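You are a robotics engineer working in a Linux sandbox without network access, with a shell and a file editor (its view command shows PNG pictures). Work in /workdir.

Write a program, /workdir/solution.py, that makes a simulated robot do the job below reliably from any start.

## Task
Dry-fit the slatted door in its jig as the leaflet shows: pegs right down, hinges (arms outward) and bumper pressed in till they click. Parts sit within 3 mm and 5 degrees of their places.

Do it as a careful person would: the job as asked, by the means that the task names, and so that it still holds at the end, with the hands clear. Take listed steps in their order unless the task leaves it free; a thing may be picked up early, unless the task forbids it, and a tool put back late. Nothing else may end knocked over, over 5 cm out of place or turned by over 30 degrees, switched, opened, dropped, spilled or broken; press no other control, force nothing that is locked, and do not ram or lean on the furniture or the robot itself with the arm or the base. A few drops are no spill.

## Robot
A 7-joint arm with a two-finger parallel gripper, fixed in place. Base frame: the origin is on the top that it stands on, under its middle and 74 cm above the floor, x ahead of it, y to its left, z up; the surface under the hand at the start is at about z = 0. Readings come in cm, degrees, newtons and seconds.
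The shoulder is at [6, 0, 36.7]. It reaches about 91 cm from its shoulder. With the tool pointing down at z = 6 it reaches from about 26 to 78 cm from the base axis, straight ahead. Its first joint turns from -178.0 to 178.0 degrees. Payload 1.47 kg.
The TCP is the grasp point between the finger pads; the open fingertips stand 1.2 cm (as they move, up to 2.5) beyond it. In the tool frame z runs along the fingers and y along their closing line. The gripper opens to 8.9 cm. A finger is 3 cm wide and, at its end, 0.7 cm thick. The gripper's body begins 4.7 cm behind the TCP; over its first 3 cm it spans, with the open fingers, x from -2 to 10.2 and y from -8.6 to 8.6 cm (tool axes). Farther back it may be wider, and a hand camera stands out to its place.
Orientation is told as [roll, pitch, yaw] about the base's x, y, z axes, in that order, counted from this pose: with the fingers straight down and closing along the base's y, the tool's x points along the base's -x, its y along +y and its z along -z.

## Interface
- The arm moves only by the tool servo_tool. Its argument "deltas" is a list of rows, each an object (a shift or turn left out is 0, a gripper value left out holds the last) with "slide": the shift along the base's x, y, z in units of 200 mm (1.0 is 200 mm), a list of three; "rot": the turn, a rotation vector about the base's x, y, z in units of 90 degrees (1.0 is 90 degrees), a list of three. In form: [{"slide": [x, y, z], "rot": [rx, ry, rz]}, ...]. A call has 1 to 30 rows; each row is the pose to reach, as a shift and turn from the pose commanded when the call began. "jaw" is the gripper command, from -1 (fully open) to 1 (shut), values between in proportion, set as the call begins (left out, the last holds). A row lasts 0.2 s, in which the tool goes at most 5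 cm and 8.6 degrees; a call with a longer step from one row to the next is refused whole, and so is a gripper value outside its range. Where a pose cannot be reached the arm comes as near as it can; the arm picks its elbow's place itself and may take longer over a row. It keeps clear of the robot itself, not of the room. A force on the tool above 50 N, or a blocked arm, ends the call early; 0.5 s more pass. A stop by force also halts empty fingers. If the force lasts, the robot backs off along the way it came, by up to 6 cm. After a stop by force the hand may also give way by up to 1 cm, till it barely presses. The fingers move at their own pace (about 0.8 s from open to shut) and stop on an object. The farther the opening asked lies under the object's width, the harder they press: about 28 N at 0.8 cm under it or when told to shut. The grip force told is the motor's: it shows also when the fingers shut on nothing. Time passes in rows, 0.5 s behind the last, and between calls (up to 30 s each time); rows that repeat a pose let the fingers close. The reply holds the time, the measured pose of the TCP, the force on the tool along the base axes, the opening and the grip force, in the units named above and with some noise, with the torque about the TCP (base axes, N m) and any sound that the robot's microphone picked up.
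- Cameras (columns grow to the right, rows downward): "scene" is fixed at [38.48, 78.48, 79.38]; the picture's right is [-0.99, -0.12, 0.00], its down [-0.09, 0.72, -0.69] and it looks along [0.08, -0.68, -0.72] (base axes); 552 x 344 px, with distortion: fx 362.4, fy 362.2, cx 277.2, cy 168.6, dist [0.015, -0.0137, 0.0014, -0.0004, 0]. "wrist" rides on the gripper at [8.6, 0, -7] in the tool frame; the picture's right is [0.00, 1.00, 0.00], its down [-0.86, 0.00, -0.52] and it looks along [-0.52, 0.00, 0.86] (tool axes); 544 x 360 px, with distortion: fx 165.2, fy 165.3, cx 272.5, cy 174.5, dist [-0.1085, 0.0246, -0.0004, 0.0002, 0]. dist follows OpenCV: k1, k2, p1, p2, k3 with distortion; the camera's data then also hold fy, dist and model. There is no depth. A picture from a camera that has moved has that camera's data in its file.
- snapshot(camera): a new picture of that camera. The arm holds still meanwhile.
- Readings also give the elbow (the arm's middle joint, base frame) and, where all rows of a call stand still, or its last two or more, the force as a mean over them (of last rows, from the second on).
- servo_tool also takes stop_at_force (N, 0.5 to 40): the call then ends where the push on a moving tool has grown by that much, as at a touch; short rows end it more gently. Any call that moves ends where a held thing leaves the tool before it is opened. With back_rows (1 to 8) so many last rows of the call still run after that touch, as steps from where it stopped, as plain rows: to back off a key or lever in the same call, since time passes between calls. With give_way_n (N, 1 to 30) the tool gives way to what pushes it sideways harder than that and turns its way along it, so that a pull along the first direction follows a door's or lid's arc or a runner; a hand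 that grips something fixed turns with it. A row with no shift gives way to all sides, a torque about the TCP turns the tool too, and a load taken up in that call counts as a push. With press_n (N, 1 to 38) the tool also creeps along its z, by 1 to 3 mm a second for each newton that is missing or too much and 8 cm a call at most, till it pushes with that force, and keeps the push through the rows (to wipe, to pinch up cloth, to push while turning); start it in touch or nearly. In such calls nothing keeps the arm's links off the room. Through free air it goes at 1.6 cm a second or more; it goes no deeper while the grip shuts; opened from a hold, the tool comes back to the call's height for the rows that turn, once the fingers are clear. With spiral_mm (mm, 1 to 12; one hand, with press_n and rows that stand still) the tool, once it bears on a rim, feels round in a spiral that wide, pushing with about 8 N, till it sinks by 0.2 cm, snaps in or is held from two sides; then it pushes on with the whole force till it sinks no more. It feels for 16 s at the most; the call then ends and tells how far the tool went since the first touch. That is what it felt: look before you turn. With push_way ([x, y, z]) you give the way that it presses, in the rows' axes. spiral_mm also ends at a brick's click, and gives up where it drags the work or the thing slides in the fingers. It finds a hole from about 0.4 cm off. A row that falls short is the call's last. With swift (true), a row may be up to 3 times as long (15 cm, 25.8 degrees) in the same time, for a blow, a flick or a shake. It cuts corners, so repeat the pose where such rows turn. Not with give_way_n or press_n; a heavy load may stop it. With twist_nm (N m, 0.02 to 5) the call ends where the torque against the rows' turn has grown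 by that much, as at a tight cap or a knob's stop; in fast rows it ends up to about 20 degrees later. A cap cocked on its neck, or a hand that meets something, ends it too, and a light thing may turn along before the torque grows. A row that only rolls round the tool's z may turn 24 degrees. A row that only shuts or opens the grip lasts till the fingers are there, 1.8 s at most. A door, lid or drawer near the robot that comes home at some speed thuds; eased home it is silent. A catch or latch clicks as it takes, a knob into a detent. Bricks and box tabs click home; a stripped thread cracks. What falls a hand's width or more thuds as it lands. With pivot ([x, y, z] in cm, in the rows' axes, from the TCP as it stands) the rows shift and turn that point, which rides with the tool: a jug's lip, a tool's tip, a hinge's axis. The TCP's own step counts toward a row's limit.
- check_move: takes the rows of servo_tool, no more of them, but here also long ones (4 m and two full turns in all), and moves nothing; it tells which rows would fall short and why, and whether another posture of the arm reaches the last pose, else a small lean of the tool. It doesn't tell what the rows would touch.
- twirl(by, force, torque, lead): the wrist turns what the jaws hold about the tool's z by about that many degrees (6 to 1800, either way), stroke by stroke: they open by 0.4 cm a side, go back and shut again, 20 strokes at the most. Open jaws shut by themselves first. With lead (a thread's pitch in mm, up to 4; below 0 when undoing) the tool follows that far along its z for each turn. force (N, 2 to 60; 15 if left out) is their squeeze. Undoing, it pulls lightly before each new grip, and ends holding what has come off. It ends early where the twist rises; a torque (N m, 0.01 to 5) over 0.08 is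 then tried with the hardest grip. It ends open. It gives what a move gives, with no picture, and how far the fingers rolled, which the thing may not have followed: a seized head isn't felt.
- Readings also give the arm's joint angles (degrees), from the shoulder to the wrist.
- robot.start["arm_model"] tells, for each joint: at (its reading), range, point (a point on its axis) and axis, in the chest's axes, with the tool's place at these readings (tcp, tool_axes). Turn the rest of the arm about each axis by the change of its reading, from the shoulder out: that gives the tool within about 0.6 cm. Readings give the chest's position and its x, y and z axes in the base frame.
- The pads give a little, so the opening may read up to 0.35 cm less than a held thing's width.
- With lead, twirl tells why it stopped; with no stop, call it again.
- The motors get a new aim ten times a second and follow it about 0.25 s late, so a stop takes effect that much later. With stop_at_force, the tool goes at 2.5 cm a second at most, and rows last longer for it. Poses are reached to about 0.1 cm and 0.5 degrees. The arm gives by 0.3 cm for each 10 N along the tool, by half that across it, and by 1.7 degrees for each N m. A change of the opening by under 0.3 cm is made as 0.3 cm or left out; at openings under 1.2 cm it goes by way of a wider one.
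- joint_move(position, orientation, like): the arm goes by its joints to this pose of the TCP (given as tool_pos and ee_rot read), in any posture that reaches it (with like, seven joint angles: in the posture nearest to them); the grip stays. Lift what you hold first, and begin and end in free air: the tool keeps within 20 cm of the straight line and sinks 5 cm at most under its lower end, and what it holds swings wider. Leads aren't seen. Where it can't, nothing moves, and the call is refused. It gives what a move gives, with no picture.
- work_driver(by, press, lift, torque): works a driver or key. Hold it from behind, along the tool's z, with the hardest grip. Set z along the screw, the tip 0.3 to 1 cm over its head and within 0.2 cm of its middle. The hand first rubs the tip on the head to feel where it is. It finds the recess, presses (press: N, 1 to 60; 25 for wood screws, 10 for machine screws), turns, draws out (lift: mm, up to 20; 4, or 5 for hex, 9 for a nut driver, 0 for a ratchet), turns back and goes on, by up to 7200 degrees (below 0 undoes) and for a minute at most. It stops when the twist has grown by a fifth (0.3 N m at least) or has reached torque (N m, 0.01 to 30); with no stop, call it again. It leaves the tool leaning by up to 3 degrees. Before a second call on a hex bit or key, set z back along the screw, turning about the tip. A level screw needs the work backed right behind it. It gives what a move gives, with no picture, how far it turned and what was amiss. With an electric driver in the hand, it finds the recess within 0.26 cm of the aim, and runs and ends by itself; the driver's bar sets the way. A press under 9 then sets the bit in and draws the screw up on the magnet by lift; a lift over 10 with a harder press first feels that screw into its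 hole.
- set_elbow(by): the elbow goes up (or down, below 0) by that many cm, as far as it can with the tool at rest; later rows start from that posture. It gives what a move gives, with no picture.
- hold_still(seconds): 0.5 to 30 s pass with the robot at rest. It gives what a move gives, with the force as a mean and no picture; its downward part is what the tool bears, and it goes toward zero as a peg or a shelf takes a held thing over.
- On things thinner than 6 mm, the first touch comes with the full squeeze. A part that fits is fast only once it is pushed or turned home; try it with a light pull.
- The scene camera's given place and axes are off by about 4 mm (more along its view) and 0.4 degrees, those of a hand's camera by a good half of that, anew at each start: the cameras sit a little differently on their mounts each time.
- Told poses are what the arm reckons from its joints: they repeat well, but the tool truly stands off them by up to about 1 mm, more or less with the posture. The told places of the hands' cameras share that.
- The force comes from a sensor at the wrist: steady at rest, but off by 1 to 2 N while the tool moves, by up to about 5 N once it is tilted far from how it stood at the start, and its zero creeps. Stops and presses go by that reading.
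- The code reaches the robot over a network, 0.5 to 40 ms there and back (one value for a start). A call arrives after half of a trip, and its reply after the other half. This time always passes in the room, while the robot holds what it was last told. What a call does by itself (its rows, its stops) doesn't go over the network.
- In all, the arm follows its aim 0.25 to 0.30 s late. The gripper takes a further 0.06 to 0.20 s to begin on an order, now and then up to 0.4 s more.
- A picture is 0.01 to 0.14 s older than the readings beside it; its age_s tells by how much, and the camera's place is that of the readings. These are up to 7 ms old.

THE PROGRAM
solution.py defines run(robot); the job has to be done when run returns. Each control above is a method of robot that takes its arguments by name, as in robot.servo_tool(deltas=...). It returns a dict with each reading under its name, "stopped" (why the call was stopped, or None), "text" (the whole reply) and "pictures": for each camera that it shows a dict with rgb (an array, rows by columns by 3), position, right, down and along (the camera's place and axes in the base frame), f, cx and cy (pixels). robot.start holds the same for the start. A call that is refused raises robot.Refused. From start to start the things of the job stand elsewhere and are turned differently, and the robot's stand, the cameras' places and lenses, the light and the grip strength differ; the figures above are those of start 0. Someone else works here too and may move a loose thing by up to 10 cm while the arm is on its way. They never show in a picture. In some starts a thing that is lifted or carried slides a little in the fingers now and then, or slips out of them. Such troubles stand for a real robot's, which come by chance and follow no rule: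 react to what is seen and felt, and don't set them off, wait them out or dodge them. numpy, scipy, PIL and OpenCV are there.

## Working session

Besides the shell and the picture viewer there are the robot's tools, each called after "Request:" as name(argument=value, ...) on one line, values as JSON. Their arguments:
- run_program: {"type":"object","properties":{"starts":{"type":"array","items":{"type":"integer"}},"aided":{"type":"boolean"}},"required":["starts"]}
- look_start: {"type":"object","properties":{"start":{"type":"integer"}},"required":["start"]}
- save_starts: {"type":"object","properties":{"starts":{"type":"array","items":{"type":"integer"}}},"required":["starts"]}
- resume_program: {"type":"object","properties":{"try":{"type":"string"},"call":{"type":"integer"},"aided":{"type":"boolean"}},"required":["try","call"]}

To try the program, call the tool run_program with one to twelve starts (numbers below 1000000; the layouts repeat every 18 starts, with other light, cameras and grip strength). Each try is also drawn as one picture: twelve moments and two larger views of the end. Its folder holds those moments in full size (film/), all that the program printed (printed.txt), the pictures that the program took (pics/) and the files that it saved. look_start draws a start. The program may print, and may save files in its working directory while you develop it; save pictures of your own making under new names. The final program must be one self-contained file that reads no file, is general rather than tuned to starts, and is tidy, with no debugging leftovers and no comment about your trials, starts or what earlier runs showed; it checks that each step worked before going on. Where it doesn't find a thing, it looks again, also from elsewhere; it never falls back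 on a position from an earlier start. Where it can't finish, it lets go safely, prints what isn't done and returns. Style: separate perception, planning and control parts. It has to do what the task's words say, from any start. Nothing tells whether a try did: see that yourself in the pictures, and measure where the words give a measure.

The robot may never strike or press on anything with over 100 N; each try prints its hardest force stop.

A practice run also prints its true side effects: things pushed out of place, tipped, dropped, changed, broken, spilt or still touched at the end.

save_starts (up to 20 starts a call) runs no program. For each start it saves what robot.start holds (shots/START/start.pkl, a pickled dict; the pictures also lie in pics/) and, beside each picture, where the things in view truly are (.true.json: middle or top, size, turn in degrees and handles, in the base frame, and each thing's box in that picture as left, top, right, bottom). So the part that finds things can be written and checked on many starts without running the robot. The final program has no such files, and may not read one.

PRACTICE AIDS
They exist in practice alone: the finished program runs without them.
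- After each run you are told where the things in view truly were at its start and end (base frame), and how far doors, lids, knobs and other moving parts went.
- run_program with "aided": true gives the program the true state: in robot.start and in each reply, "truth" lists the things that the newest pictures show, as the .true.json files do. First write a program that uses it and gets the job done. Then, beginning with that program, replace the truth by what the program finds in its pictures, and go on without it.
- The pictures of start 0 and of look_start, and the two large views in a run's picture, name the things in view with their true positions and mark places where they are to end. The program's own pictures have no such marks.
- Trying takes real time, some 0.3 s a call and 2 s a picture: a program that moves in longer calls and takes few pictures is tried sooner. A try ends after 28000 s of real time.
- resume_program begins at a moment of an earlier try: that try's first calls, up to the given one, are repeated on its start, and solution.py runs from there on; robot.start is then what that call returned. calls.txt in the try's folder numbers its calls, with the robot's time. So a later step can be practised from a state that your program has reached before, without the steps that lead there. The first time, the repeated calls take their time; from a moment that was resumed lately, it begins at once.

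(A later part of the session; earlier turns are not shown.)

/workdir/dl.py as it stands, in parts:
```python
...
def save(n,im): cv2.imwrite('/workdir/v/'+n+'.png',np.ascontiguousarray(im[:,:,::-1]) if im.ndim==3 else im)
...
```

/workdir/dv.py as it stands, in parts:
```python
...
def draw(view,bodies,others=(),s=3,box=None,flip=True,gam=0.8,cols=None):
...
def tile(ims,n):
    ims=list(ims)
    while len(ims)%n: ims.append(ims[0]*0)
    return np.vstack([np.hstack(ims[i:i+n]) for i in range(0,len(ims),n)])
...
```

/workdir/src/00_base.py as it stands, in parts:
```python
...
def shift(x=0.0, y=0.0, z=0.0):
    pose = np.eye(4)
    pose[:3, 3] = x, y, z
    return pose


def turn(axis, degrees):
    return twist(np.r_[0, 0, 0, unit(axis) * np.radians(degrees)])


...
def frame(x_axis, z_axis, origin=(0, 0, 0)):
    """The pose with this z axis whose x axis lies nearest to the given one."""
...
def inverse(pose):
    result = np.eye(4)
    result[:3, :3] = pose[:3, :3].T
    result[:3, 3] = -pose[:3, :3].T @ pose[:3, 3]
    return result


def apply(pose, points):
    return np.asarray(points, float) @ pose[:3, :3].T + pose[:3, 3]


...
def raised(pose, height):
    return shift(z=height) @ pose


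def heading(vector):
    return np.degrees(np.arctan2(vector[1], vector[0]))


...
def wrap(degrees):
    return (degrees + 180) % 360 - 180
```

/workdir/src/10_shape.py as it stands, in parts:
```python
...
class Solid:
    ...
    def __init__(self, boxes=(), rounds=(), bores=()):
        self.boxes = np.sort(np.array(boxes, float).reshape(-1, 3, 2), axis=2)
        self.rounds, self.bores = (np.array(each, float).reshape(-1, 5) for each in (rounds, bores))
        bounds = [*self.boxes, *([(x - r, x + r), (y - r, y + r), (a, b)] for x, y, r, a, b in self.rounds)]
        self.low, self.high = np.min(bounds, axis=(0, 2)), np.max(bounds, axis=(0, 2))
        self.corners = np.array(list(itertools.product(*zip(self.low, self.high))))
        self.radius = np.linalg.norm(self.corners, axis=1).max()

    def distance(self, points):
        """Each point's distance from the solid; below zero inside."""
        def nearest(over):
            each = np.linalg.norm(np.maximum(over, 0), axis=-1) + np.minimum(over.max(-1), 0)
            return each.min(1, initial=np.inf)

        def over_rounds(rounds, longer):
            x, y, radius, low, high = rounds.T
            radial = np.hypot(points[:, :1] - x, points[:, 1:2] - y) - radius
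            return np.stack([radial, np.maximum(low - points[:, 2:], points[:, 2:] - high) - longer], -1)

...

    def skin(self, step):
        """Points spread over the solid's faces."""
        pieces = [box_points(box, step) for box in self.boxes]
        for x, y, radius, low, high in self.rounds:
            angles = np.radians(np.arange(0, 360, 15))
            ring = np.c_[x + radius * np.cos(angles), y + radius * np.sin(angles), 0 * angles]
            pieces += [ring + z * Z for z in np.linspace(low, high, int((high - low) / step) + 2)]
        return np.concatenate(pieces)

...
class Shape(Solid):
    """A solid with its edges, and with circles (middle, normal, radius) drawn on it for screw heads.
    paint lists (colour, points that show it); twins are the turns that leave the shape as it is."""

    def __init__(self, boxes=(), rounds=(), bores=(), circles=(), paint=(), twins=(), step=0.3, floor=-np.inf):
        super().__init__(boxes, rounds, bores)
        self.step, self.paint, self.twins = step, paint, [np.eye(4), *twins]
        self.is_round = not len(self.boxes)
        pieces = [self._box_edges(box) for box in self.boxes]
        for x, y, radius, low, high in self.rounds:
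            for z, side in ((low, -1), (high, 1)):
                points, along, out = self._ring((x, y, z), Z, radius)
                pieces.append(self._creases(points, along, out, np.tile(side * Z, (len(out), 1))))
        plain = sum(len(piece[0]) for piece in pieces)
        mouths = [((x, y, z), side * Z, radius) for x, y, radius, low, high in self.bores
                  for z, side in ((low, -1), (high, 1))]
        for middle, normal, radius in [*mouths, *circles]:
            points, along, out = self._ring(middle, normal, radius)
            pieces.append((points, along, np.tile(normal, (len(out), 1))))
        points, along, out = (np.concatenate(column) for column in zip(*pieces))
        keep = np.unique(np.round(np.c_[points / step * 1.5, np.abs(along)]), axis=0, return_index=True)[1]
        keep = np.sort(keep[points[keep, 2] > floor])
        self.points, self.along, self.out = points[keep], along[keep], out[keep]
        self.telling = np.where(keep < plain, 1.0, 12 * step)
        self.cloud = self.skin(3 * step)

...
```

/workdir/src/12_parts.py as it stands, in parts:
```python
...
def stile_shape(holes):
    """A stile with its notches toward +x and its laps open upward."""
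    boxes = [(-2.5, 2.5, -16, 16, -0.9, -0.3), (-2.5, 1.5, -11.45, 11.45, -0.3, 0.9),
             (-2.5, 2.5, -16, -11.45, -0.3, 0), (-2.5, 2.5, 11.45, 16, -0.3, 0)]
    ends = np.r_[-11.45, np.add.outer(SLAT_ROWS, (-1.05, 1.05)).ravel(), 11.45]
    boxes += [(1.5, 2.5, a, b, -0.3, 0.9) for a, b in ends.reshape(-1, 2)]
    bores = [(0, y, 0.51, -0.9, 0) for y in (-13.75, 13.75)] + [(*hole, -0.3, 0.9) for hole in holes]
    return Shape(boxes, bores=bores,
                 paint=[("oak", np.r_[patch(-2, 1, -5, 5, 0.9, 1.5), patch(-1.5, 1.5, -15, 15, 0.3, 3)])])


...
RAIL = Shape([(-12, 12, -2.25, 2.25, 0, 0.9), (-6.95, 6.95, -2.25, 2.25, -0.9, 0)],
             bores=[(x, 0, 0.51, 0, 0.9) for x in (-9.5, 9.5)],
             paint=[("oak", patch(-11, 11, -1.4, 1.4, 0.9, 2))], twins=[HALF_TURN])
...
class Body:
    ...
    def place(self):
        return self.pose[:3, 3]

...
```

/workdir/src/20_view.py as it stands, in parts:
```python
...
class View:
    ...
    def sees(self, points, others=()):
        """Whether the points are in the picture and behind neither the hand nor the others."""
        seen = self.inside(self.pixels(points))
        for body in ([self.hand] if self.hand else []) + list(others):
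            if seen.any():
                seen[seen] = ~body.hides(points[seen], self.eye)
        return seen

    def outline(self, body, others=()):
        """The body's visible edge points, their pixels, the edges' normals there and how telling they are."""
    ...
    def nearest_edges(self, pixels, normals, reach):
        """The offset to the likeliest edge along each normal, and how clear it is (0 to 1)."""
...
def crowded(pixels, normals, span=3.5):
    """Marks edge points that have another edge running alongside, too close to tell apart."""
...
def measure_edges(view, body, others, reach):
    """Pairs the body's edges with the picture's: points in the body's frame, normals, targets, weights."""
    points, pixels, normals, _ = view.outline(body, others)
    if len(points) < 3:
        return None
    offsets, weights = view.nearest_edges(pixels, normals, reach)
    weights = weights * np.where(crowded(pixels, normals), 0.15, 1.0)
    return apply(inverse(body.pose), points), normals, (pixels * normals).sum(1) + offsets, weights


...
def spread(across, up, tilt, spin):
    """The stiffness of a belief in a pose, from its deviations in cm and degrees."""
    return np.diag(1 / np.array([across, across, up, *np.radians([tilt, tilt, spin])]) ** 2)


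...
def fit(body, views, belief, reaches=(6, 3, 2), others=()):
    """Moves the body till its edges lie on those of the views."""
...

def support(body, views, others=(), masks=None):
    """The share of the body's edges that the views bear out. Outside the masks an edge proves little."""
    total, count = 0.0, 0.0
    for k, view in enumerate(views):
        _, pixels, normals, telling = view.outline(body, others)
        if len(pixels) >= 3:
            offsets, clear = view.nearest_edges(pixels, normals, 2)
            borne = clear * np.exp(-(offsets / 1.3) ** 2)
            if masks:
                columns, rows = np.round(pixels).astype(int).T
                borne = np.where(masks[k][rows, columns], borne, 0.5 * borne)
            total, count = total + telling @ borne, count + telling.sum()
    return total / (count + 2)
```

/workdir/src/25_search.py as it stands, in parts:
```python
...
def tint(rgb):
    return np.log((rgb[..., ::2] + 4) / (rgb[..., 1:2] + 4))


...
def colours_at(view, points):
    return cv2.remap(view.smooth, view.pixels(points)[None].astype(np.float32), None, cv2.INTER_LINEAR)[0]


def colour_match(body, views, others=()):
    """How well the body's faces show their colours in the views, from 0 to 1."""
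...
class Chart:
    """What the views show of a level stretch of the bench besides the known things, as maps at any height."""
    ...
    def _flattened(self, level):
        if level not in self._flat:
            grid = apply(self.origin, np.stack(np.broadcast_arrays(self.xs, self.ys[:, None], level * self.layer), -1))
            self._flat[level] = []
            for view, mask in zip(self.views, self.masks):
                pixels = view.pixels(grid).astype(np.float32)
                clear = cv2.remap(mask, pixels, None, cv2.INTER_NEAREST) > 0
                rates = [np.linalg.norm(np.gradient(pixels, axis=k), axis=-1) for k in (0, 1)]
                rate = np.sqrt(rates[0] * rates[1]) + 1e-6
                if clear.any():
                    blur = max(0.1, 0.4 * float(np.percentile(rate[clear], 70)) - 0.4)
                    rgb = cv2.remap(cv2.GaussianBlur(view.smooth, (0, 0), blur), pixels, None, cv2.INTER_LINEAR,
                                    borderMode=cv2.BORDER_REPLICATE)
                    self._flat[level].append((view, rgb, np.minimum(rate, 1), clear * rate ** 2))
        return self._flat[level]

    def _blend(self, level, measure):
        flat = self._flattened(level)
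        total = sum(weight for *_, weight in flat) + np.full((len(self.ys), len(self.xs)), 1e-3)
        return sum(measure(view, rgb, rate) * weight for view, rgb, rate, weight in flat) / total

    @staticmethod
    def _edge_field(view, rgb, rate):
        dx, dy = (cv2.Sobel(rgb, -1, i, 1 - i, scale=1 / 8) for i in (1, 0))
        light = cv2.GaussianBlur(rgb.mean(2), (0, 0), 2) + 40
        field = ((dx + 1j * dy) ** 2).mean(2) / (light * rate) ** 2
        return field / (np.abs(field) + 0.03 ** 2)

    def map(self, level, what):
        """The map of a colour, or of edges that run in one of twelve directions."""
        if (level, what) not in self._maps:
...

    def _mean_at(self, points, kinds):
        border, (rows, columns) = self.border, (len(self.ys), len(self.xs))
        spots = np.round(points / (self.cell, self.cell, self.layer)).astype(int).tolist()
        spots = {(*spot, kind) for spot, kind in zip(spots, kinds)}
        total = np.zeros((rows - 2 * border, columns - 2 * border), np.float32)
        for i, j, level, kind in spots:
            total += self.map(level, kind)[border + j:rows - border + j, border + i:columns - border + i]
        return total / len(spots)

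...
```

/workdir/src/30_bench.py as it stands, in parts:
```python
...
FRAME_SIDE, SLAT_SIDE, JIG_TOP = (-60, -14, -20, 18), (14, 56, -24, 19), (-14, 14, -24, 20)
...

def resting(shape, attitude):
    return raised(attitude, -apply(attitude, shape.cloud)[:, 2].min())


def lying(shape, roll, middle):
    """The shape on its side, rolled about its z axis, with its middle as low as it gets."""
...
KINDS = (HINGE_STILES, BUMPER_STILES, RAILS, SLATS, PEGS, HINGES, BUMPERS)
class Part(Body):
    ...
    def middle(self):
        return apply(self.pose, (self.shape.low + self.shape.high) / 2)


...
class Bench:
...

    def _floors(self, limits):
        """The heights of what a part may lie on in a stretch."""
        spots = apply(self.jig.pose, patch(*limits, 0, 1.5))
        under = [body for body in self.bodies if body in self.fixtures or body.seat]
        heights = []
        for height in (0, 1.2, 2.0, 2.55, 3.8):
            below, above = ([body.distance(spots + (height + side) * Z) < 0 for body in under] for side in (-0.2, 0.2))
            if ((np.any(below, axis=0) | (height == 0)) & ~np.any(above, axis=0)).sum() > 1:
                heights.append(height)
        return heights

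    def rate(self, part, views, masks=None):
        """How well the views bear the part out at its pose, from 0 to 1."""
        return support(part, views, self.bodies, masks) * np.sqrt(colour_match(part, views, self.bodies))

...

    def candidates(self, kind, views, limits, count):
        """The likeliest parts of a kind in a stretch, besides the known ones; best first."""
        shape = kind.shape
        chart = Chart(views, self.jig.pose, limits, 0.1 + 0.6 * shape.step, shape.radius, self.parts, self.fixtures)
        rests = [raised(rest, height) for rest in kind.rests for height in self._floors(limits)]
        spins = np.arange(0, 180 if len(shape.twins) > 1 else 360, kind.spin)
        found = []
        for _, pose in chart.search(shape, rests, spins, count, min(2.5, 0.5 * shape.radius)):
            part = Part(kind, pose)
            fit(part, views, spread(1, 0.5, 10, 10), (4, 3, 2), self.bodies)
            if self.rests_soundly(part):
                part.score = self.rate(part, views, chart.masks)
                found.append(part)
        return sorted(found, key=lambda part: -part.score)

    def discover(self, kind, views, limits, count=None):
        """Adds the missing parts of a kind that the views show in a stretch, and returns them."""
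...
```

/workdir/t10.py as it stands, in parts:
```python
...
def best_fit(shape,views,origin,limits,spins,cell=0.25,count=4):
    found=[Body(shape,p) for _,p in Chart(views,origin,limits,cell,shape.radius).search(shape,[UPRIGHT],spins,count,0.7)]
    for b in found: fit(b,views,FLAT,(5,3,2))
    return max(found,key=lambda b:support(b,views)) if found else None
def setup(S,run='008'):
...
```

View /workdir/v/a.png

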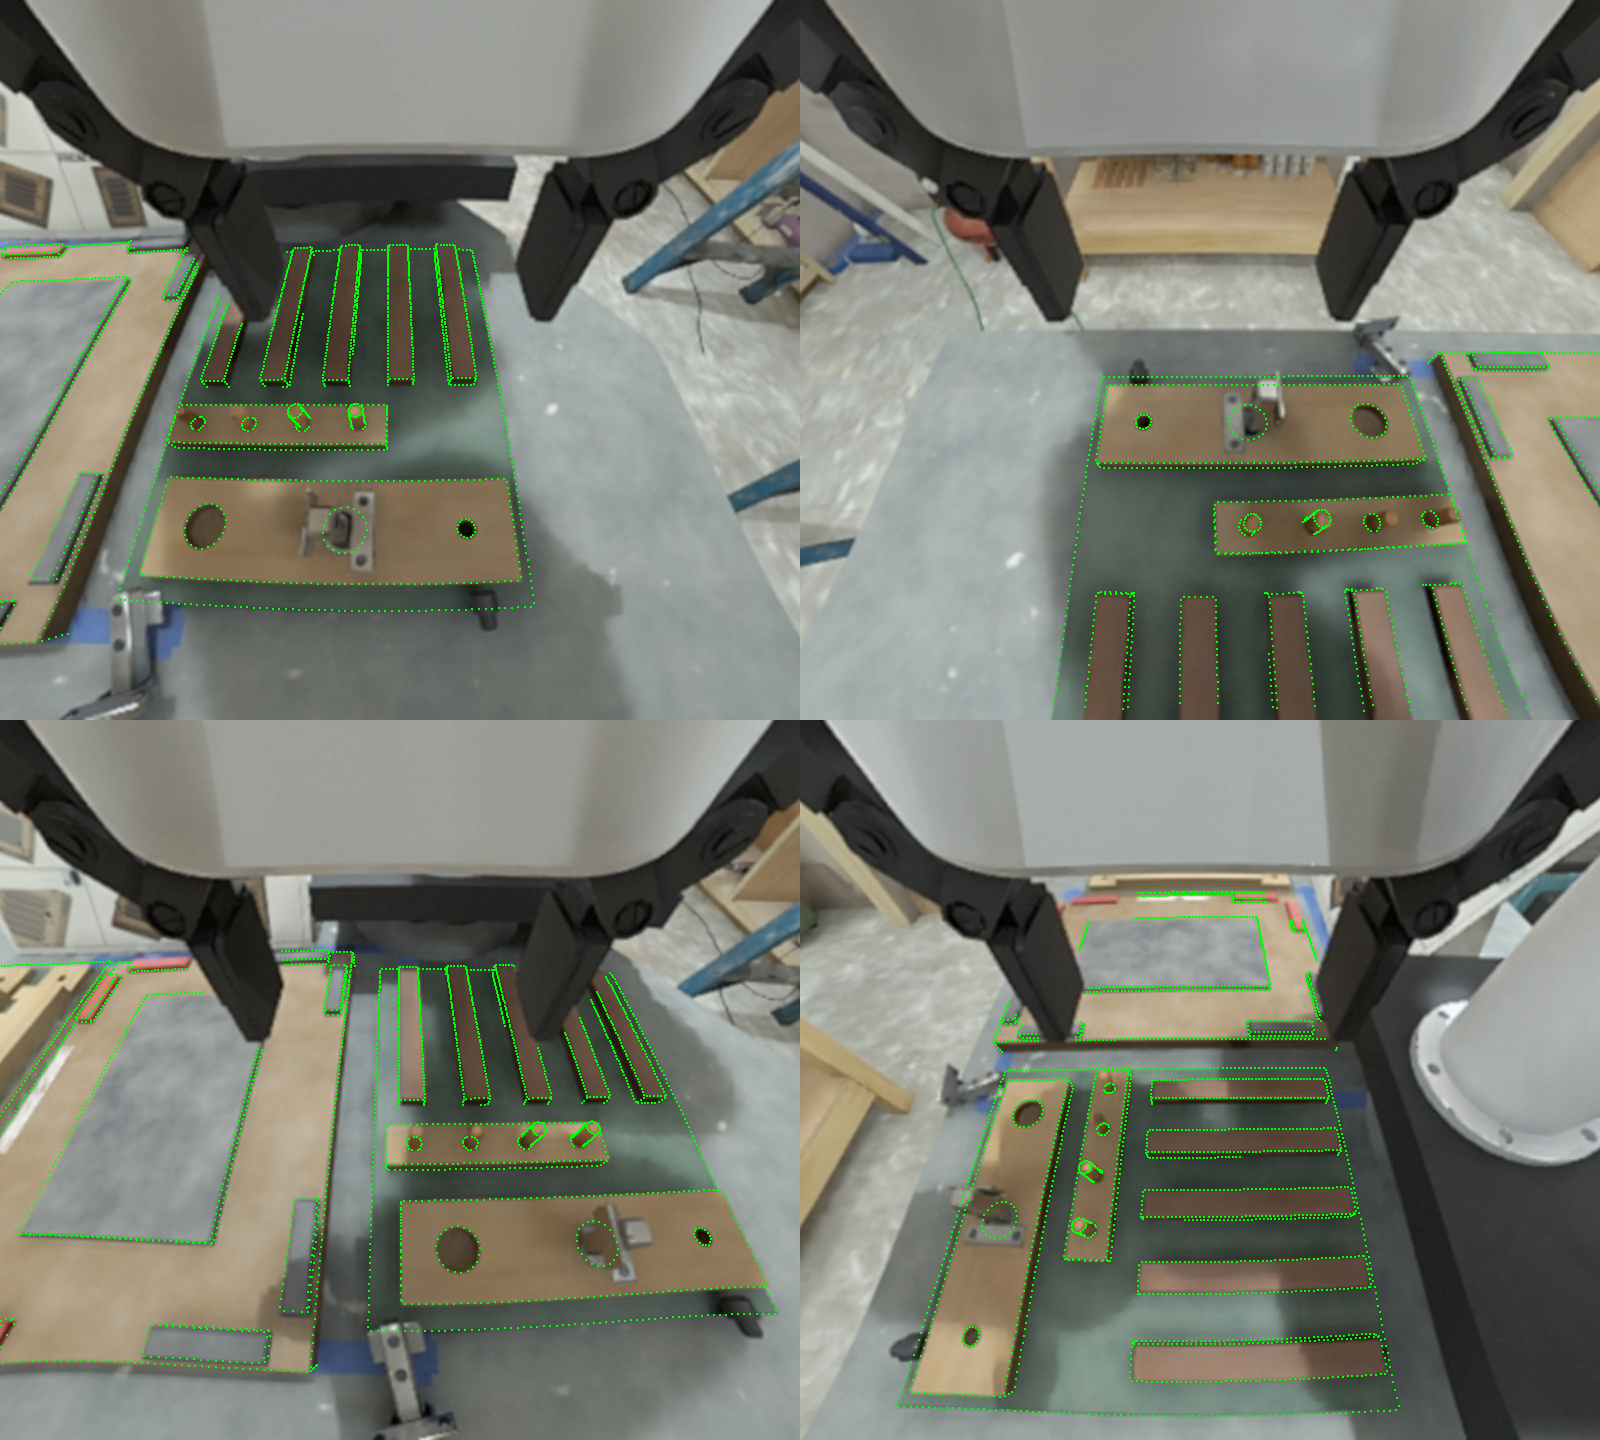

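```bash
cd /workdir && python - <<'E'
p='src/10_shape.py'; s=open(p).read()
old=s[s.index('        def over_rounds(rounds, longer):'):s.index('    def skin(self, step):')]
s=s.replace(old,'''        def over_rounds(x, y, radius, low, high):
            radial = np.hypot(points[:, :1] - x, points[:, 1:2] - y) - radius
            return np.stack([radial, np.maximum(low - points[:, 2:], points[:, 2:] - high)], -1)

        over_boxes = np.maximum(self.boxes[:, :, 0] - points[:, None], points[:, None] - self.boxes[:, :, 1])
        whole = np.minimum(nearest(over_boxes), nearest(over_rounds(*self.rounds.T)))
        return np.maximum(whole, -nearest(over_rounds(*self.bores.T[:4], np.inf)))

''')
s=s.replace('''        mouths = [((x, y, z), side * Z, radius) for x, y, radius, low, high in self.bores
                  for z, side in ((low, -1), (high, 1))]
''','''        mouths = [((x, y, high), Z, radius) for x, y, radius, _, high in self.bores]
''')
s=s.replace('''        keep = np.sort(keep[points[keep, 2] > floor])
''','''        keep = np.sort(keep)
''')
s=s.replace("self.telling = np.where(keep < plain, 1.0, 12 * step)","self.telling = np.where(keep < plain, 1.0, 12 * step) * (self.points[:, 2] > floor)")
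s=s.replace('''    paint lists (colour, points that show it); twins are the turns that leave the shape as it is."""''','''    paint lists (colour, points that show it); twins are the turns that leave the shape as it is.
    Edges under floor lie in shadow and tell nothing."""''')
open(p,'w').write(s)
p='src/12_parts.py'; s=open(p).read()
s=s.replace("(0, y, 0.51, -0.9, 0)","(0, y, 0.51, -2, 0)").replace("(x, 0, 0.51, 0, 0.9)","(x, 0, 0.51, -2, 0.9)")
open(p,'w').write(s)

p='src/20_view.py'; s=open(p).read()
s=s.replace('''    points, pixels, normals, _ = view.outline(body, others)
    if len(points) < 3:
        return None
    offsets, weights = view.nearest_edges(pixels, normals, reach)
    weights = weights * np.where(crowded(pixels, normals), 0.15, 1.0)
''','''    points, pixels, normals, telling = view.outline(body, others)
    if len(points) < 3:
        return None
    offsets, weights = view.nearest_edges(pixels, normals, reach)
    weights = weights * np.where(crowded(pixels, normals), 0.15, 1.0) * (telling > 0)
''')
old=s[s.index('def support('):]
s=s.replace(old,'''def lengthwise(headings, weights):
    """Marks the edges that run about the commonest way."""
    commonest = np.degrees(np.angle(np.sum(weights * np.exp(2j * np.radians(headings))))) / 2
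    return np.abs(wrap(2 * (headings - commonest))) < 60


def balanced(along, across):
    """One score from those of a shape's lengthwise and other edges: mere parallel lines get little."""
    return along ** 0.6 * across ** 0.4


def support(body, views, others=(), masks=None):
    """The share of the body's edges that the views bear out. Outside the masks an edge proves little."""
    totals, counts = np.zeros(2), np.ones(2)
    for k, view in enumerate(views):
        _, pixels, normals, telling = view.outline(body, others)
        if len(pixels) >= 3:
            offsets, clear = view.nearest_edges(pixels, normals, 2)
            borne = clear * np.exp(-(offsets / 1.3) ** 2)
            if masks:
                columns, rows = np.round(pixels).astype(int).T
                borne = np.where(masks[k][rows, columns], borne, 0.5 * borne)
            along = lengthwise(heading(normals.T), telling)
            groups = np.array([along, ~along]) * telling
            totals, counts = totals + groups @ borne, counts + groups.sum(1)
    return balanced(*(totals / counts))


''')
open(p,'w').write(s)

p='src/25_search.py'; s=open(p).read()
s=s.replace("clear * rate ** 2))","clear * rate))")
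old=s[s.index('    def _blend('):s.index('    @staticmethod\n    def _edge_field')]
s=s.replace(old,'''    def _blend(self, level, measure):
        """The views' mean, which counts for less where only one of them shows the place."""
        flat = self._flattened(level)
        weights = [weight for *_, weight in flat] + [np.full((len(self.ys), len(self.xs)), 1e-3)]
        total = np.sum(weights, axis=0) + 0.6 * np.max(weights, axis=0)
        return sum(measure(view, rgb, rate) * weight for view, rgb, rate, weight in flat) / total

''')
old=s[s.index('    def _mean_at('):]
s=s.replace(old,'''    def _mean_at(self, points, kinds, window):
        """For each place in the window, the mean of the maps at these points around it."""
        left, top, width, height = window
        spots = np.round(points / (self.cell, self.cell, self.layer)).astype(int) + (left, top, 0)
        spots = {(*spot, kind) for spot, kind in zip(spots.tolist(), kinds)}
        total = np.zeros((height, width), np.float32)
        for i, j, level, kind in spots:
            total += self.map(level, kind)[j:j + height, i:i + width]
        return total / max(len(spots), 1)

    def _floors(self, ground, slack):
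        """The heights to lie on, each with its window and the places in it that are near that height."""
        inner = slice(self.border, -self.border)
        heights = ground(np.stack(np.meshgrid(self.xs[inner], self.ys[inner]), -1))
        for height in np.unique(heights):
            places = cv2.dilate((heights == height).astype(np.uint8), np.ones((2 * int(slack / self.cell) + 1,) * 2))
            left, top, across, down = cv2.boundingRect(places)
            yield height, (left + self.border, top + self.border, across, down), places[top:top + down, left:left + across]

    def search(self, shape, rests, spins, count, apart, ground=lambda spots: 0 * spots[..., 0]):
        """The best poses of the shape, lying on the ground in one of the rests, spun by one of the angles."""
        found = []
        for (height, window, places), rest in itertools.product(self._floors(ground, 0.3 * shape.radius), rests):
            points, along, _, telling = shape.edges(apply(inverse(rest), (0, 0, 1e3)))
            along = along @ rest[:3, :3].T
            chosen = np.flatnonzero((np.abs(along[:, 2]) < 0.8) & (telling > 0))[::max(1, len(points) // 200)]
            points, headings = points[chosen], heading(along[chosen].T)
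            group = lengthwise(headings, 1)
            for spin in spins[:1] if shape.is_round and rest[2, 2] > 0.9 else spins:
                pose = turn(Z, spin) @ raised(rest, height)
                ways = np.round((headings + spin) / 15).astype(int) % 12
                edges = [self._mean_at(apply(pose, points[some]), ways[some].tolist(), window) for some in (group, ~group)]
                colours = [self._mean_at(apply(pose, spots), itertools.repeat(colour), window)
                           for colour, spots in shape.paint]
                score = balanced(*edges) * (0.1 + np.mean(colours, axis=0)) * places
                peaks = np.argwhere((score == cv2.dilate(score, np.ones((7, 7), np.uint8))) & (score > 0.02))
                for j, i in peaks[np.argsort(-score[tuple(peaks.T)])[:count]]:
                    found.append((score[j, i], self.origin @ shift(self.xs[i + window[0]], self.ys[j + window[1]]) @ pose))
        best = []
        for score, pose in sorted(found, key=lambda entry: -entry[0])[:200 * count]:
            if len(best) < count and all(apart(pose, other) for _, other in best):
                best.append((score, pose))
        return best


''')
open(p,'w').write(s)

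p='src/30_bench.py'; s=open(p).read()
s=s.replace('''def resting(shape, attitude):
    return raised(attitude, -apply(attitude, shape.cloud)[:, 2].min())
''','''def resting(shape, attitude):
    """The shape in this attitude on the ground, with its middle over the origin."""
    x, y, _ = apply(attitude, shape.middle)
    return shift(-x, -y, -apply(attitude, shape.cloud)[:, 2].min()) @ attitude
''')
s=s.replace("apply(self.pose, (self.shape.low + self.shape.high) / 2)","apply(self.pose, self.shape.middle)")
old=s[s.index('    def _floors(self, limits):'):s.index('    def rate(self')]
s=s.replace(old,'''    def ground(self, spots):
        """The height of what a part would lie on, at these spots in the jig's frame."""
        points = apply(self.jig.pose, np.c_[spots.reshape(-1, 2), np.zeros(spots.size // 2)])
        heights = np.zeros(len(points))
        for height in (1.2, 2.0, 2.55, 3.8):
            for body in self.fixtures + [part for part in self.parts if part.seat]:
                heights[body.distance(points + (height - 0.3) * Z, 0) < 0] = height
        return heights.reshape(spots.shape[:-1])

''')
old=s[s.index('    def candidates(self'):s.index('            part = Part(kind, pose)')]
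s=s.replace(old,'''    def candidates(self, kind, views, limits, count, close=False):
        """The likeliest parts of a kind in a stretch, besides the known ones; best first.
        Close up they may be several poses of one thing."""
        def apart(pose, other):
            if close:
                return shape.apart(pose, other) > min(2.5, 0.5 * shape.radius)
            return np.linalg.norm(apply(pose, shape.middle) - apply(other, shape.middle)) > min(3, shape.radius)

        shape = kind.shape
        chart = Chart(views, self.jig.pose, limits, 0.1 + 0.6 * shape.step, shape.radius, self.parts, self.fixtures)
        spins = np.arange(0, 180 if len(shape.twins) > 1 else 360, kind.spin)
        found = []
        for _, pose in chart.search(shape, kind.rests, spins, count, apart, self.ground):
''')
open(p,'w').write(s)
p='src/10_shape.py'; s=open(p).read()
s=s.replace("        self.radius = np.linalg.norm(self.corners, axis=1).max()\n","        self.middle, self.radius = (self.low + self.high) / 2, np.linalg.norm(self.high - self.low) / 2\n")
open(p,'w').write(s)
s=open('t10.py').read().replace("count,0.7)","count,lambda a,b:shape.apart(a,b)>.7)"); open('t10.py','w').write(s)
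E
cat > t11.py <<'E'
from t10 import *
import warnings; warnings.simplefilter('ignore')
for S in (2,5,13,16):
    B,V,sc,near=setup(S)
    for k in KINDS:
        W=near(-34,0,5) if k.home is FRAME_SIDE else near(30,-10,4)
        t=time.time(); C=B.candidates(k,W,k.home,4+k.count); t=time.time()-t
        print(' ',k.name,'%.1fs'%t,' '.join('%.2f(%.1f,%.1f,%.1f)'%(c.score,*apply(inverse(B.jig.pose),c.middle)) for c in C))
        B.discover(k,W,k.home)
E
python t11.py | grep -v drift | cut -c1-230
```

```text
2 [52.33 11.33 0.02 | -0.16 0.01 134.92] [-0.01 0.15 0.06 | -0.09 -0.18 0.16] [ 0.07 -0.08] 0.70 [('[29.99 0.02 -0.02 | -0.04 0.06 -0.03]', 0.76), ('[-30.90 -0.57 -0.05 | 0.15 -0.06 0.46]', 0.49)]
  hinge stile 1.8s 0.75(-27.9,-0.6,2.1) 0.51(-19.9,-0.6,2.1) 0.32(-19.9,3.6,2.1) 0.32(-28.0,3.6,2.1) 0.31(-19.9,-4.7,2.1)
  bumper stile 1.9s 0.69(-19.9,-0.6,2.1) 0.37(-19.9,3.6,2.1) 0.36(-19.9,-4.7,2.1) 0.31(-19.9,7.8,2.2) 0.19(-35.6,4.9,2.1)
  rail 1.1s 0.83(-35.7,1.4,2.1) 0.77(-46.6,-0.3,2.0) 0.34(-35.7,4.4,2.1) 0.34(-35.7,-1.6,2.1) 0.22(-35.7,7.8,2.1) 0.21(-35.8,-7.2,2.0)
  slat 1.0s 0.66(35.0,7.2,1.8) 0.66(25.0,7.2,1.8) 0.64(20.0,7.2,1.8) 0.62(30.0,7.2,1.8) 0.62(40.0,7.2,1.9) 0.38(20.0,1.5,1.8) 0.37(30.0,1.5,1.8) 0.29(20.0,11.3,1.8)
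  peg 1.2s 0.39(27.9,-4.5,3.1) 0.38(31.9,-4.5,3.0) 0.38(24.1,-4.5,3.0) 0.12(30.2,-11.3,3.4) 0.11(20.4,-4.3,3.0) 0.09(25.6,-4.5,4.3) 0.05(15.5,-14.9,1.6)
  hinge 5.4s 0.48(17.8,-18.9,2.0) 0.34(50.5,15.8,1.9) 0.30(20.8,-22.6,1.8) 0.23(55.6,11.5,1.9) 0.18(33.7,-12.9,4.5) 0.16(25.6,-23.4,2.0)
  bumper 1.2s 0.34(39.4,-21.1,0.7) 0.24(31.4,-11.3,2.2) 0.14(14.8,-15.6,0.6) 0.12(33.5,12.8,2.1)
5 [29.91 -24.07 -0.13 | -0.10 0.17 89.87] [0.12 0.13 -0.28 | -0.21 -0.05 0.25] [-0.04 -0.01] 0.65 [('[30.04 -0.05 -0.00 | 0.18 -0.10 0.03]', 0.74), ('[-30.02 2.29 0.07 | 0.28 -0.07 -0.01]', 0.31)]
  hinge stile 1.5s 0.77(-28.4,2.0,2.0) 0.51(-20.4,1.9,2.0) 0.33(-28.3,6.2,2.0) 0.31(-28.5,-2.2,2.0) 0.30(-20.4,-2.3,2.0)
  bumper stile 1.5s 0.73(-20.4,1.9,2.0) 0.42(-20.3,6.0,2.0) 0.37(-20.4,-2.3,2.0) 0.19(-36.1,8.0,1.9) 0.13(-36.0,2.2,2.1)
  rail 0.9s 0.86(-36.1,4.1,2.0) 0.78(-44.1,3.1,1.9) 0.37(-36.1,7.1,2.0) 0.34(-39.3,3.6,1.9) 0.29(-44.6,0.2,1.9) 0.20(-36.2,-1.2,2.0)
  slat 0.8s 0.64(35.1,7.2,1.8) 0.62(20.0,7.1,1.6) 0.59(25.0,7.1,1.8) 0.57(39.9,7.1,2.0) 0.55(30.1,7.1,1.9) 0.30(35.0,11.2,1.6) 0.28(39.9,10.7,2.0) 0.27(25.0,11.0,1.8) 0.22(30.1,10.3,1.9)
  peg 1.2s 0.36(24.1,-4.5,3.0) 0.35(32.1,-4.6,3.0) 0.35(28.2,-4.5,3.1) 0.15(30.3,-9.9,3.1) 0.15(31.5,-13.1,2.9) 0.14(28.8,-11.4,3.0) 0.13(19.2,-6.0,3.2)
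  hinge 5.6s 0.46(19.0,-18.5,2.1) 0.31(54.7,10.9,2.0) 0.28(32.1,-10.8,3.3) 0.28(47.8,14.9,2.0) 0.19(21.6,-20.5,1.9) 0.15(45.7,18.7,2.2)
  bumper 1.2s 0.50(39.9,-16.0,1.9) 0.41(56.0,14.5,0.9) 0.19(32.2,-10.9,3.0) 0.12(15.2,-15.5,0.5)
13 [39.95 26.05 -0.06 | 0.09 -0.05 89.92] [0.30 0.31 -0.04 | -0.28 0.25 0.00] [ 0.05 -0.08] 0.71 [('[29.98 0.02 -0.07 | 0.06 0.08 0.05]', 0.71), ('[-31.86 -0.35 -0.02 | -0.04 -0.08 2.52]', 0.47)]
  hinge stile 1.6s 0.78(-28.8,-0.2,2.1) 0.51(-20.8,0.2,2.1) 0.37(-21.0,4.4,2.1) 0.36(-28.6,-4.4,2.1) 0.35(-29.0,3.9,2.1)
  bumper stile 1.8s 0.75(-20.8,0.2,2.1) 0.41(-21.0,4.4,2.1) 0.41(-20.6,-4.0,2.1) 0.21(-35.9,3.3,1.9) 0.20(-36.1,7.1,1.9)
  rail 1.1s 0.81(-36.3,6.4,2.1) 0.54(-46.8,6.4,2.1) 0.36(-36.4,9.3,2.1) 0.24(-47.9,9.2,2.1) 0.22(-35.8,-0.4,2.1) 0.19(-45.3,2.3,2.1)
  slat 0.9s 0.67(34.9,7.3,1.7) 0.67(20.0,7.3,1.6) 0.63(39.9,7.2,1.8) 0.62(24.9,7.3,1.7) 0.61(29.9,7.3,1.8) 0.36(29.9,1.6,1.8) 0.24(29.9,11.0,1.9) 0.16(26.1,11.1,1.9)
  peg 1.1s 0.37(32.0,-4.5,2.9) 0.34(24.0,-4.5,2.8) 0.31(28.0,-4.5,2.8) 0.31(20.0,-4.5,3.0) 0.17(20.6,-12.6,3.2) 0.08(23.0,-14.0,3.2)
  hinge 4.4s 0.39(24.2,17.8,1.7) 0.36(28.0,18.2,1.7) 0.34(29.4,14.7,3.2) 0.33(37.3,18.8,2.0) 0.30(34.3,19.1,2.3) 0.29(53.9,11.3,1.9)
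  bumper 1.3s 0.41(56.1,14.4,1.0) 0.28(37.4,-15.6,1.7) 0.21(36.2,-15.0,2.0) 0.18(15.8,-13.5,0.8)
16 [45.02 -19.01 -0.00 | 0.02 -0.01 89.81] [0.19 0.03 0.00 | -0.17 0.18 -0.20] [-0.02 -0.04] 0.72 [('[30.01 0.13 -0.02 | -0.08 0.06 0.12]', 0.8), ('[-31.45 0.96 -0.01 | 0.01 -0.01 -0.54]', 0.46)]
  hinge stile 1.8s 0.79(-28.4,1.0,2.1) 0.52(-20.4,0.9,2.1) 0.34(-28.4,5.1,2.1) 0.32(-28.5,-3.2,2.1) 0.31(-20.5,-3.3,2.1)
  bumper stile 1.6s 0.74(-20.4,0.9,2.1) 0.41(-20.4,5.0,2.1) 0.37(-20.5,-3.3,2.1) 0.21(-35.9,7.0,2.2) 0.18(-36.0,2.5,2.1)
  rail 1.0s 0.88(-36.2,3.1,2.1) 0.77(-46.9,-5.5,2.1) 0.37(-36.2,6.0,2.1) 0.35(-36.2,0.1,2.1) 0.21(-39.3,3.6,2.3) 0.20(-48.3,-8.7,1.3)
  slat 0.9s 0.67(20.0,7.3,1.8) 0.66(25.0,7.3,1.7) 0.64(39.8,7.3,1.9) 0.63(35.0,7.4,1.7) 0.61(30.0,7.4,1.7) 0.35(20.0,11.3,1.9) 0.18(34.8,-0.4,1.7) 0.16(30.1,2.5,1.7)
  peg 1.1s 0.38(24.1,-4.4,3.0) 0.36(28.1,-4.4,3.0) 0.29(31.9,-4.4,3.0) 0.12(21.6,-5.3,4.2) 0.06(31.4,-12.4,4.6) 0.05(15.7,-14.8,1.6)
  hinge 5.0s 0.50(32.9,-17.4,2.0) 0.25(35.9,-17.4,1.8) 0.25(32.6,-15.0,4.4) 0.22(16.1,-10.1,3.3) 0.17(36.1,-14.8,4.7) 0.16(25.5,-24.1,1.7)
  bumper 1.1s 0.40(36.7,-19.9,1.1) 0.39(55.7,13.6,1.0) 0.23(15.4,-12.1,1.1) 0.19(15.1,-8.1,0.6)
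```

```bash
cd /workdir && cat > t12.py <<'E'
from t10 import *
import warnings; warnings.simplefilter('ignore')
ims=[]
for S in (2,5,13,16):
    B,V,sc,near=setup(S); sb=B.boards[0]
    W=near(30,-10,4)
    for k,ps_ in ((PEGS,[(x,-4.5,3) for x in (-10,-6,-2,2)]),(HINGES,[(-7.5,-11.5,2.5),(1.5,-11.5,2.5)]),(BUMPERS,[(9,-11.5,2.5)])):
        for q in ps_:
            p=Part(k,sb.pose@shift(*q)); fit(p,W,spread(.1,.1,1,3),(3,2),B.bodies)
            T=[]
            for v in W:
                pts=apply(p.pose,p.shape.paint[0][1]); s=v.sees(pts,B.bodies)
                if s.any(): c=colours_at(v,pts[s]); T.append(np.c_[tint(c)-v.mount.grey,c.mean(1)])
            T=np.concatenate(T) if T else np.zeros((1,3))
            print('  ',k.name,q[0],'sup %.2f col %.2f'%(support(p,W,B.bodies),colour_match(p,W,B.bodies)),np.median(T,0).round(2),T.std(0).round(2))
            if k is HINGES and support(p,W,B.bodies)>.3: ims+=[draw(v,[p],B.bodies,s=5,box=(p.middle,30)) for v in W]
    for k in (HINGES,BUMPERS):
        p=B.candidates(k,W,k.home,5)[0]; T=[]
        for v in W:
            pts=apply(p.pose,p.shape.paint[0][1]); s=v.sees(pts,B.bodies)
            if s.any(): c=colours_at(v,pts[s]); T.append(np.c_[tint(c)-v.mount.grey,c.mean(1)])
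        T=np.concatenate(T); print('   best',k.name,np.median(T,0).round(2),T.std(0).round(2))
save('a',tile(ims,4))
E
python t12.py | grep -v drift | cut -c1-100
```

```text
2 [52.33 11.33 0.02 | -0.16 0.01 134.92] [-0.01 0.15 0.06 | -0.09 -0.18 0.16] [ 0.07 -0.08] 0.70 [('
   peg -10 sup 0.64 col 0.81 [ 0.37 -0.49 94.63] [ 0.06  0.1  33.76]
   peg -6 sup 0.59 col 0.84 [ 0.36 -0.49 91.36] [ 0.04  0.04 26.64]
   peg -2 sup 0.63 col 0.82 [ 0.37 -0.48 92.12] [ 0.04  0.05 27.71]
   peg 2 sup 0.60 col 0.82 [ 0.36 -0.48 92.6 ] [ 0.04  0.04 26.66]
   hinge -7.5 sup 0.13 col 0.22 [ 0.19 -0.27 99.36] [ 0.09  0.1  41.54]
   hinge 1.5 sup 0.55 col 0.50 [ 0.12 -0.17 77.4 ] [ 0.08  0.12 32.65]
   bumper 9 sup 0.11 col 0.14 [ 0.25 -0.38 50.18] [ 0.07  0.14 52.61]
   best hinge [ 1.0000e-02 -2.0000e-02  1.3395e+02] [2.000e-02 4.000e-02 3.829e+01]
   best bumper [-0.    0.   37.36] [ 0.02  0.02 16.66]
5 [29.91 -24.07 -0.13 | -0.10 0.17 89.87] [0.12 0.13 -0.28 | -0.21 -0.05 0.25] [-0.04 -0.01] 0.65 [(
   peg -10 sup 0.65 col 0.87 [ 0.41 -0.57 58.43] [ 0.05  0.09 27.32]
   peg -6 sup 0.55 col 0.89 [ 0.38 -0.52 58.1 ] [ 0.03  0.07 18.69]
   peg -2 sup 0.56 col 0.88 [ 0.37 -0.51 68.28] [ 0.03  0.06 23.42]
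   peg 2 sup 0.59 col 0.88 [ 0.37 -0.51 76.57] [ 0.04  0.06 21.34]
   hinge -7.5 sup 0.13 col 0.16 [ 0.22 -0.31 84.07] [ 0.11  0.1  36.11]
   hinge 1.5 sup 0.56 col 0.50 [ 0.11 -0.17 57.89] [ 0.07  0.11 32.97]
   bumper 9 sup 0.18 col 0.21 [ 0.23 -0.37 47.75] [ 0.06  0.11 33.11]
   best hinge [ 2.0000e-02 -4.0000e-02  1.1833e+02] [1.000e-02 2.000e-02 3.907e+01]
   best bumper [2.00e-02 0.00e+00 3.69e+01] [ 0.05  0.07 12.4 ]
13 [39.95 26.05 -0.06 | 0.09 -0.05 89.92] [0.30 0.31 -0.04 | -0.28 0.25 0.00] [ 0.05 -0.08] 0.71 [('
   peg -10 sup 0.66 col 0.59 [  0.34  -0.48 116.68] [ 0.11  0.2  55.6 ]
   peg -6 sup 0.56 col 0.68 [  0.3   -0.43 131.68] [ 0.1   0.13 49.77]
   peg -2 sup 0.54 col 0.70 [  0.33  -0.45 123.55] [ 0.09  0.14 49.41]
   peg 2 sup 0.61 col 0.70 [  0.34  -0.47 114.12] [ 0.09  0.12 51.68]
   hinge -7.5 sup 0.65 col 0.46 [ 0.16 -0.2  88.21] [ 0.05  0.08 20.19]
   hinge 1.5 sup 0.61 col 0.51 [ 0.12 -0.15 90.75] [ 0.07  0.12 34.11]
   bumper 9 sup 0.14 col 0.15 [ 0.21 -0.33 64.83] [ 0.08  0.13 47.61]
   best hinge [ 2.0000e-02 -5.0000e-02  1.2204e+02] [1.00e-02 1.00e-02 1.02e+01]
   best bumper [ 1.000e-02 -8.000e-02  2.813e+01] [ 0.06  0.06 14.62]
16 [45.02 -19.01 -0.00 | 0.02 -0.01 89.81] [0.19 0.03 0.00 | -0.17 0.18 -0.20] [-0.02 -0.04] 0.72 [(
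   peg -10 sup 0.61 col 0.85 [ 0.39 -0.56 61.47] [ 0.06  0.1  21.18]
   peg -6 sup 0.60 col 0.83 [ 0.37 -0.48 73.59] [ 0.05  0.08 26.46]
   peg -2 sup 0.58 col 0.83 [ 0.35 -0.48 75.36] [ 0.03  0.06 21.51]
   peg 2 sup 0.57 col 0.80 [ 0.35 -0.48 83.15] [ 0.04  0.05 24.74]
   hinge -7.5 sup 0.13 col 0.18 [ 0.2  -0.28 65.73] [ 0.13  0.17 34.34]
   hinge 1.5 sup 0.10 col 0.15 [ 0.2  -0.3  87.95] [ 0.06  0.1  31.47]
   bumper 9 sup 0.17 col 0.20 [ 0.21 -0.37 45.35] [ 0.07  0.13 42.38]
   best hinge [ 3.0000e-02 -4.0000e-02  1.0114e+02] [2.000e-02 3.000e-02 3.962e+01]
   best bumper [-2.000e-02  3.000e-02  4.041e+01] [ 0.02  0.02 13.68]
```

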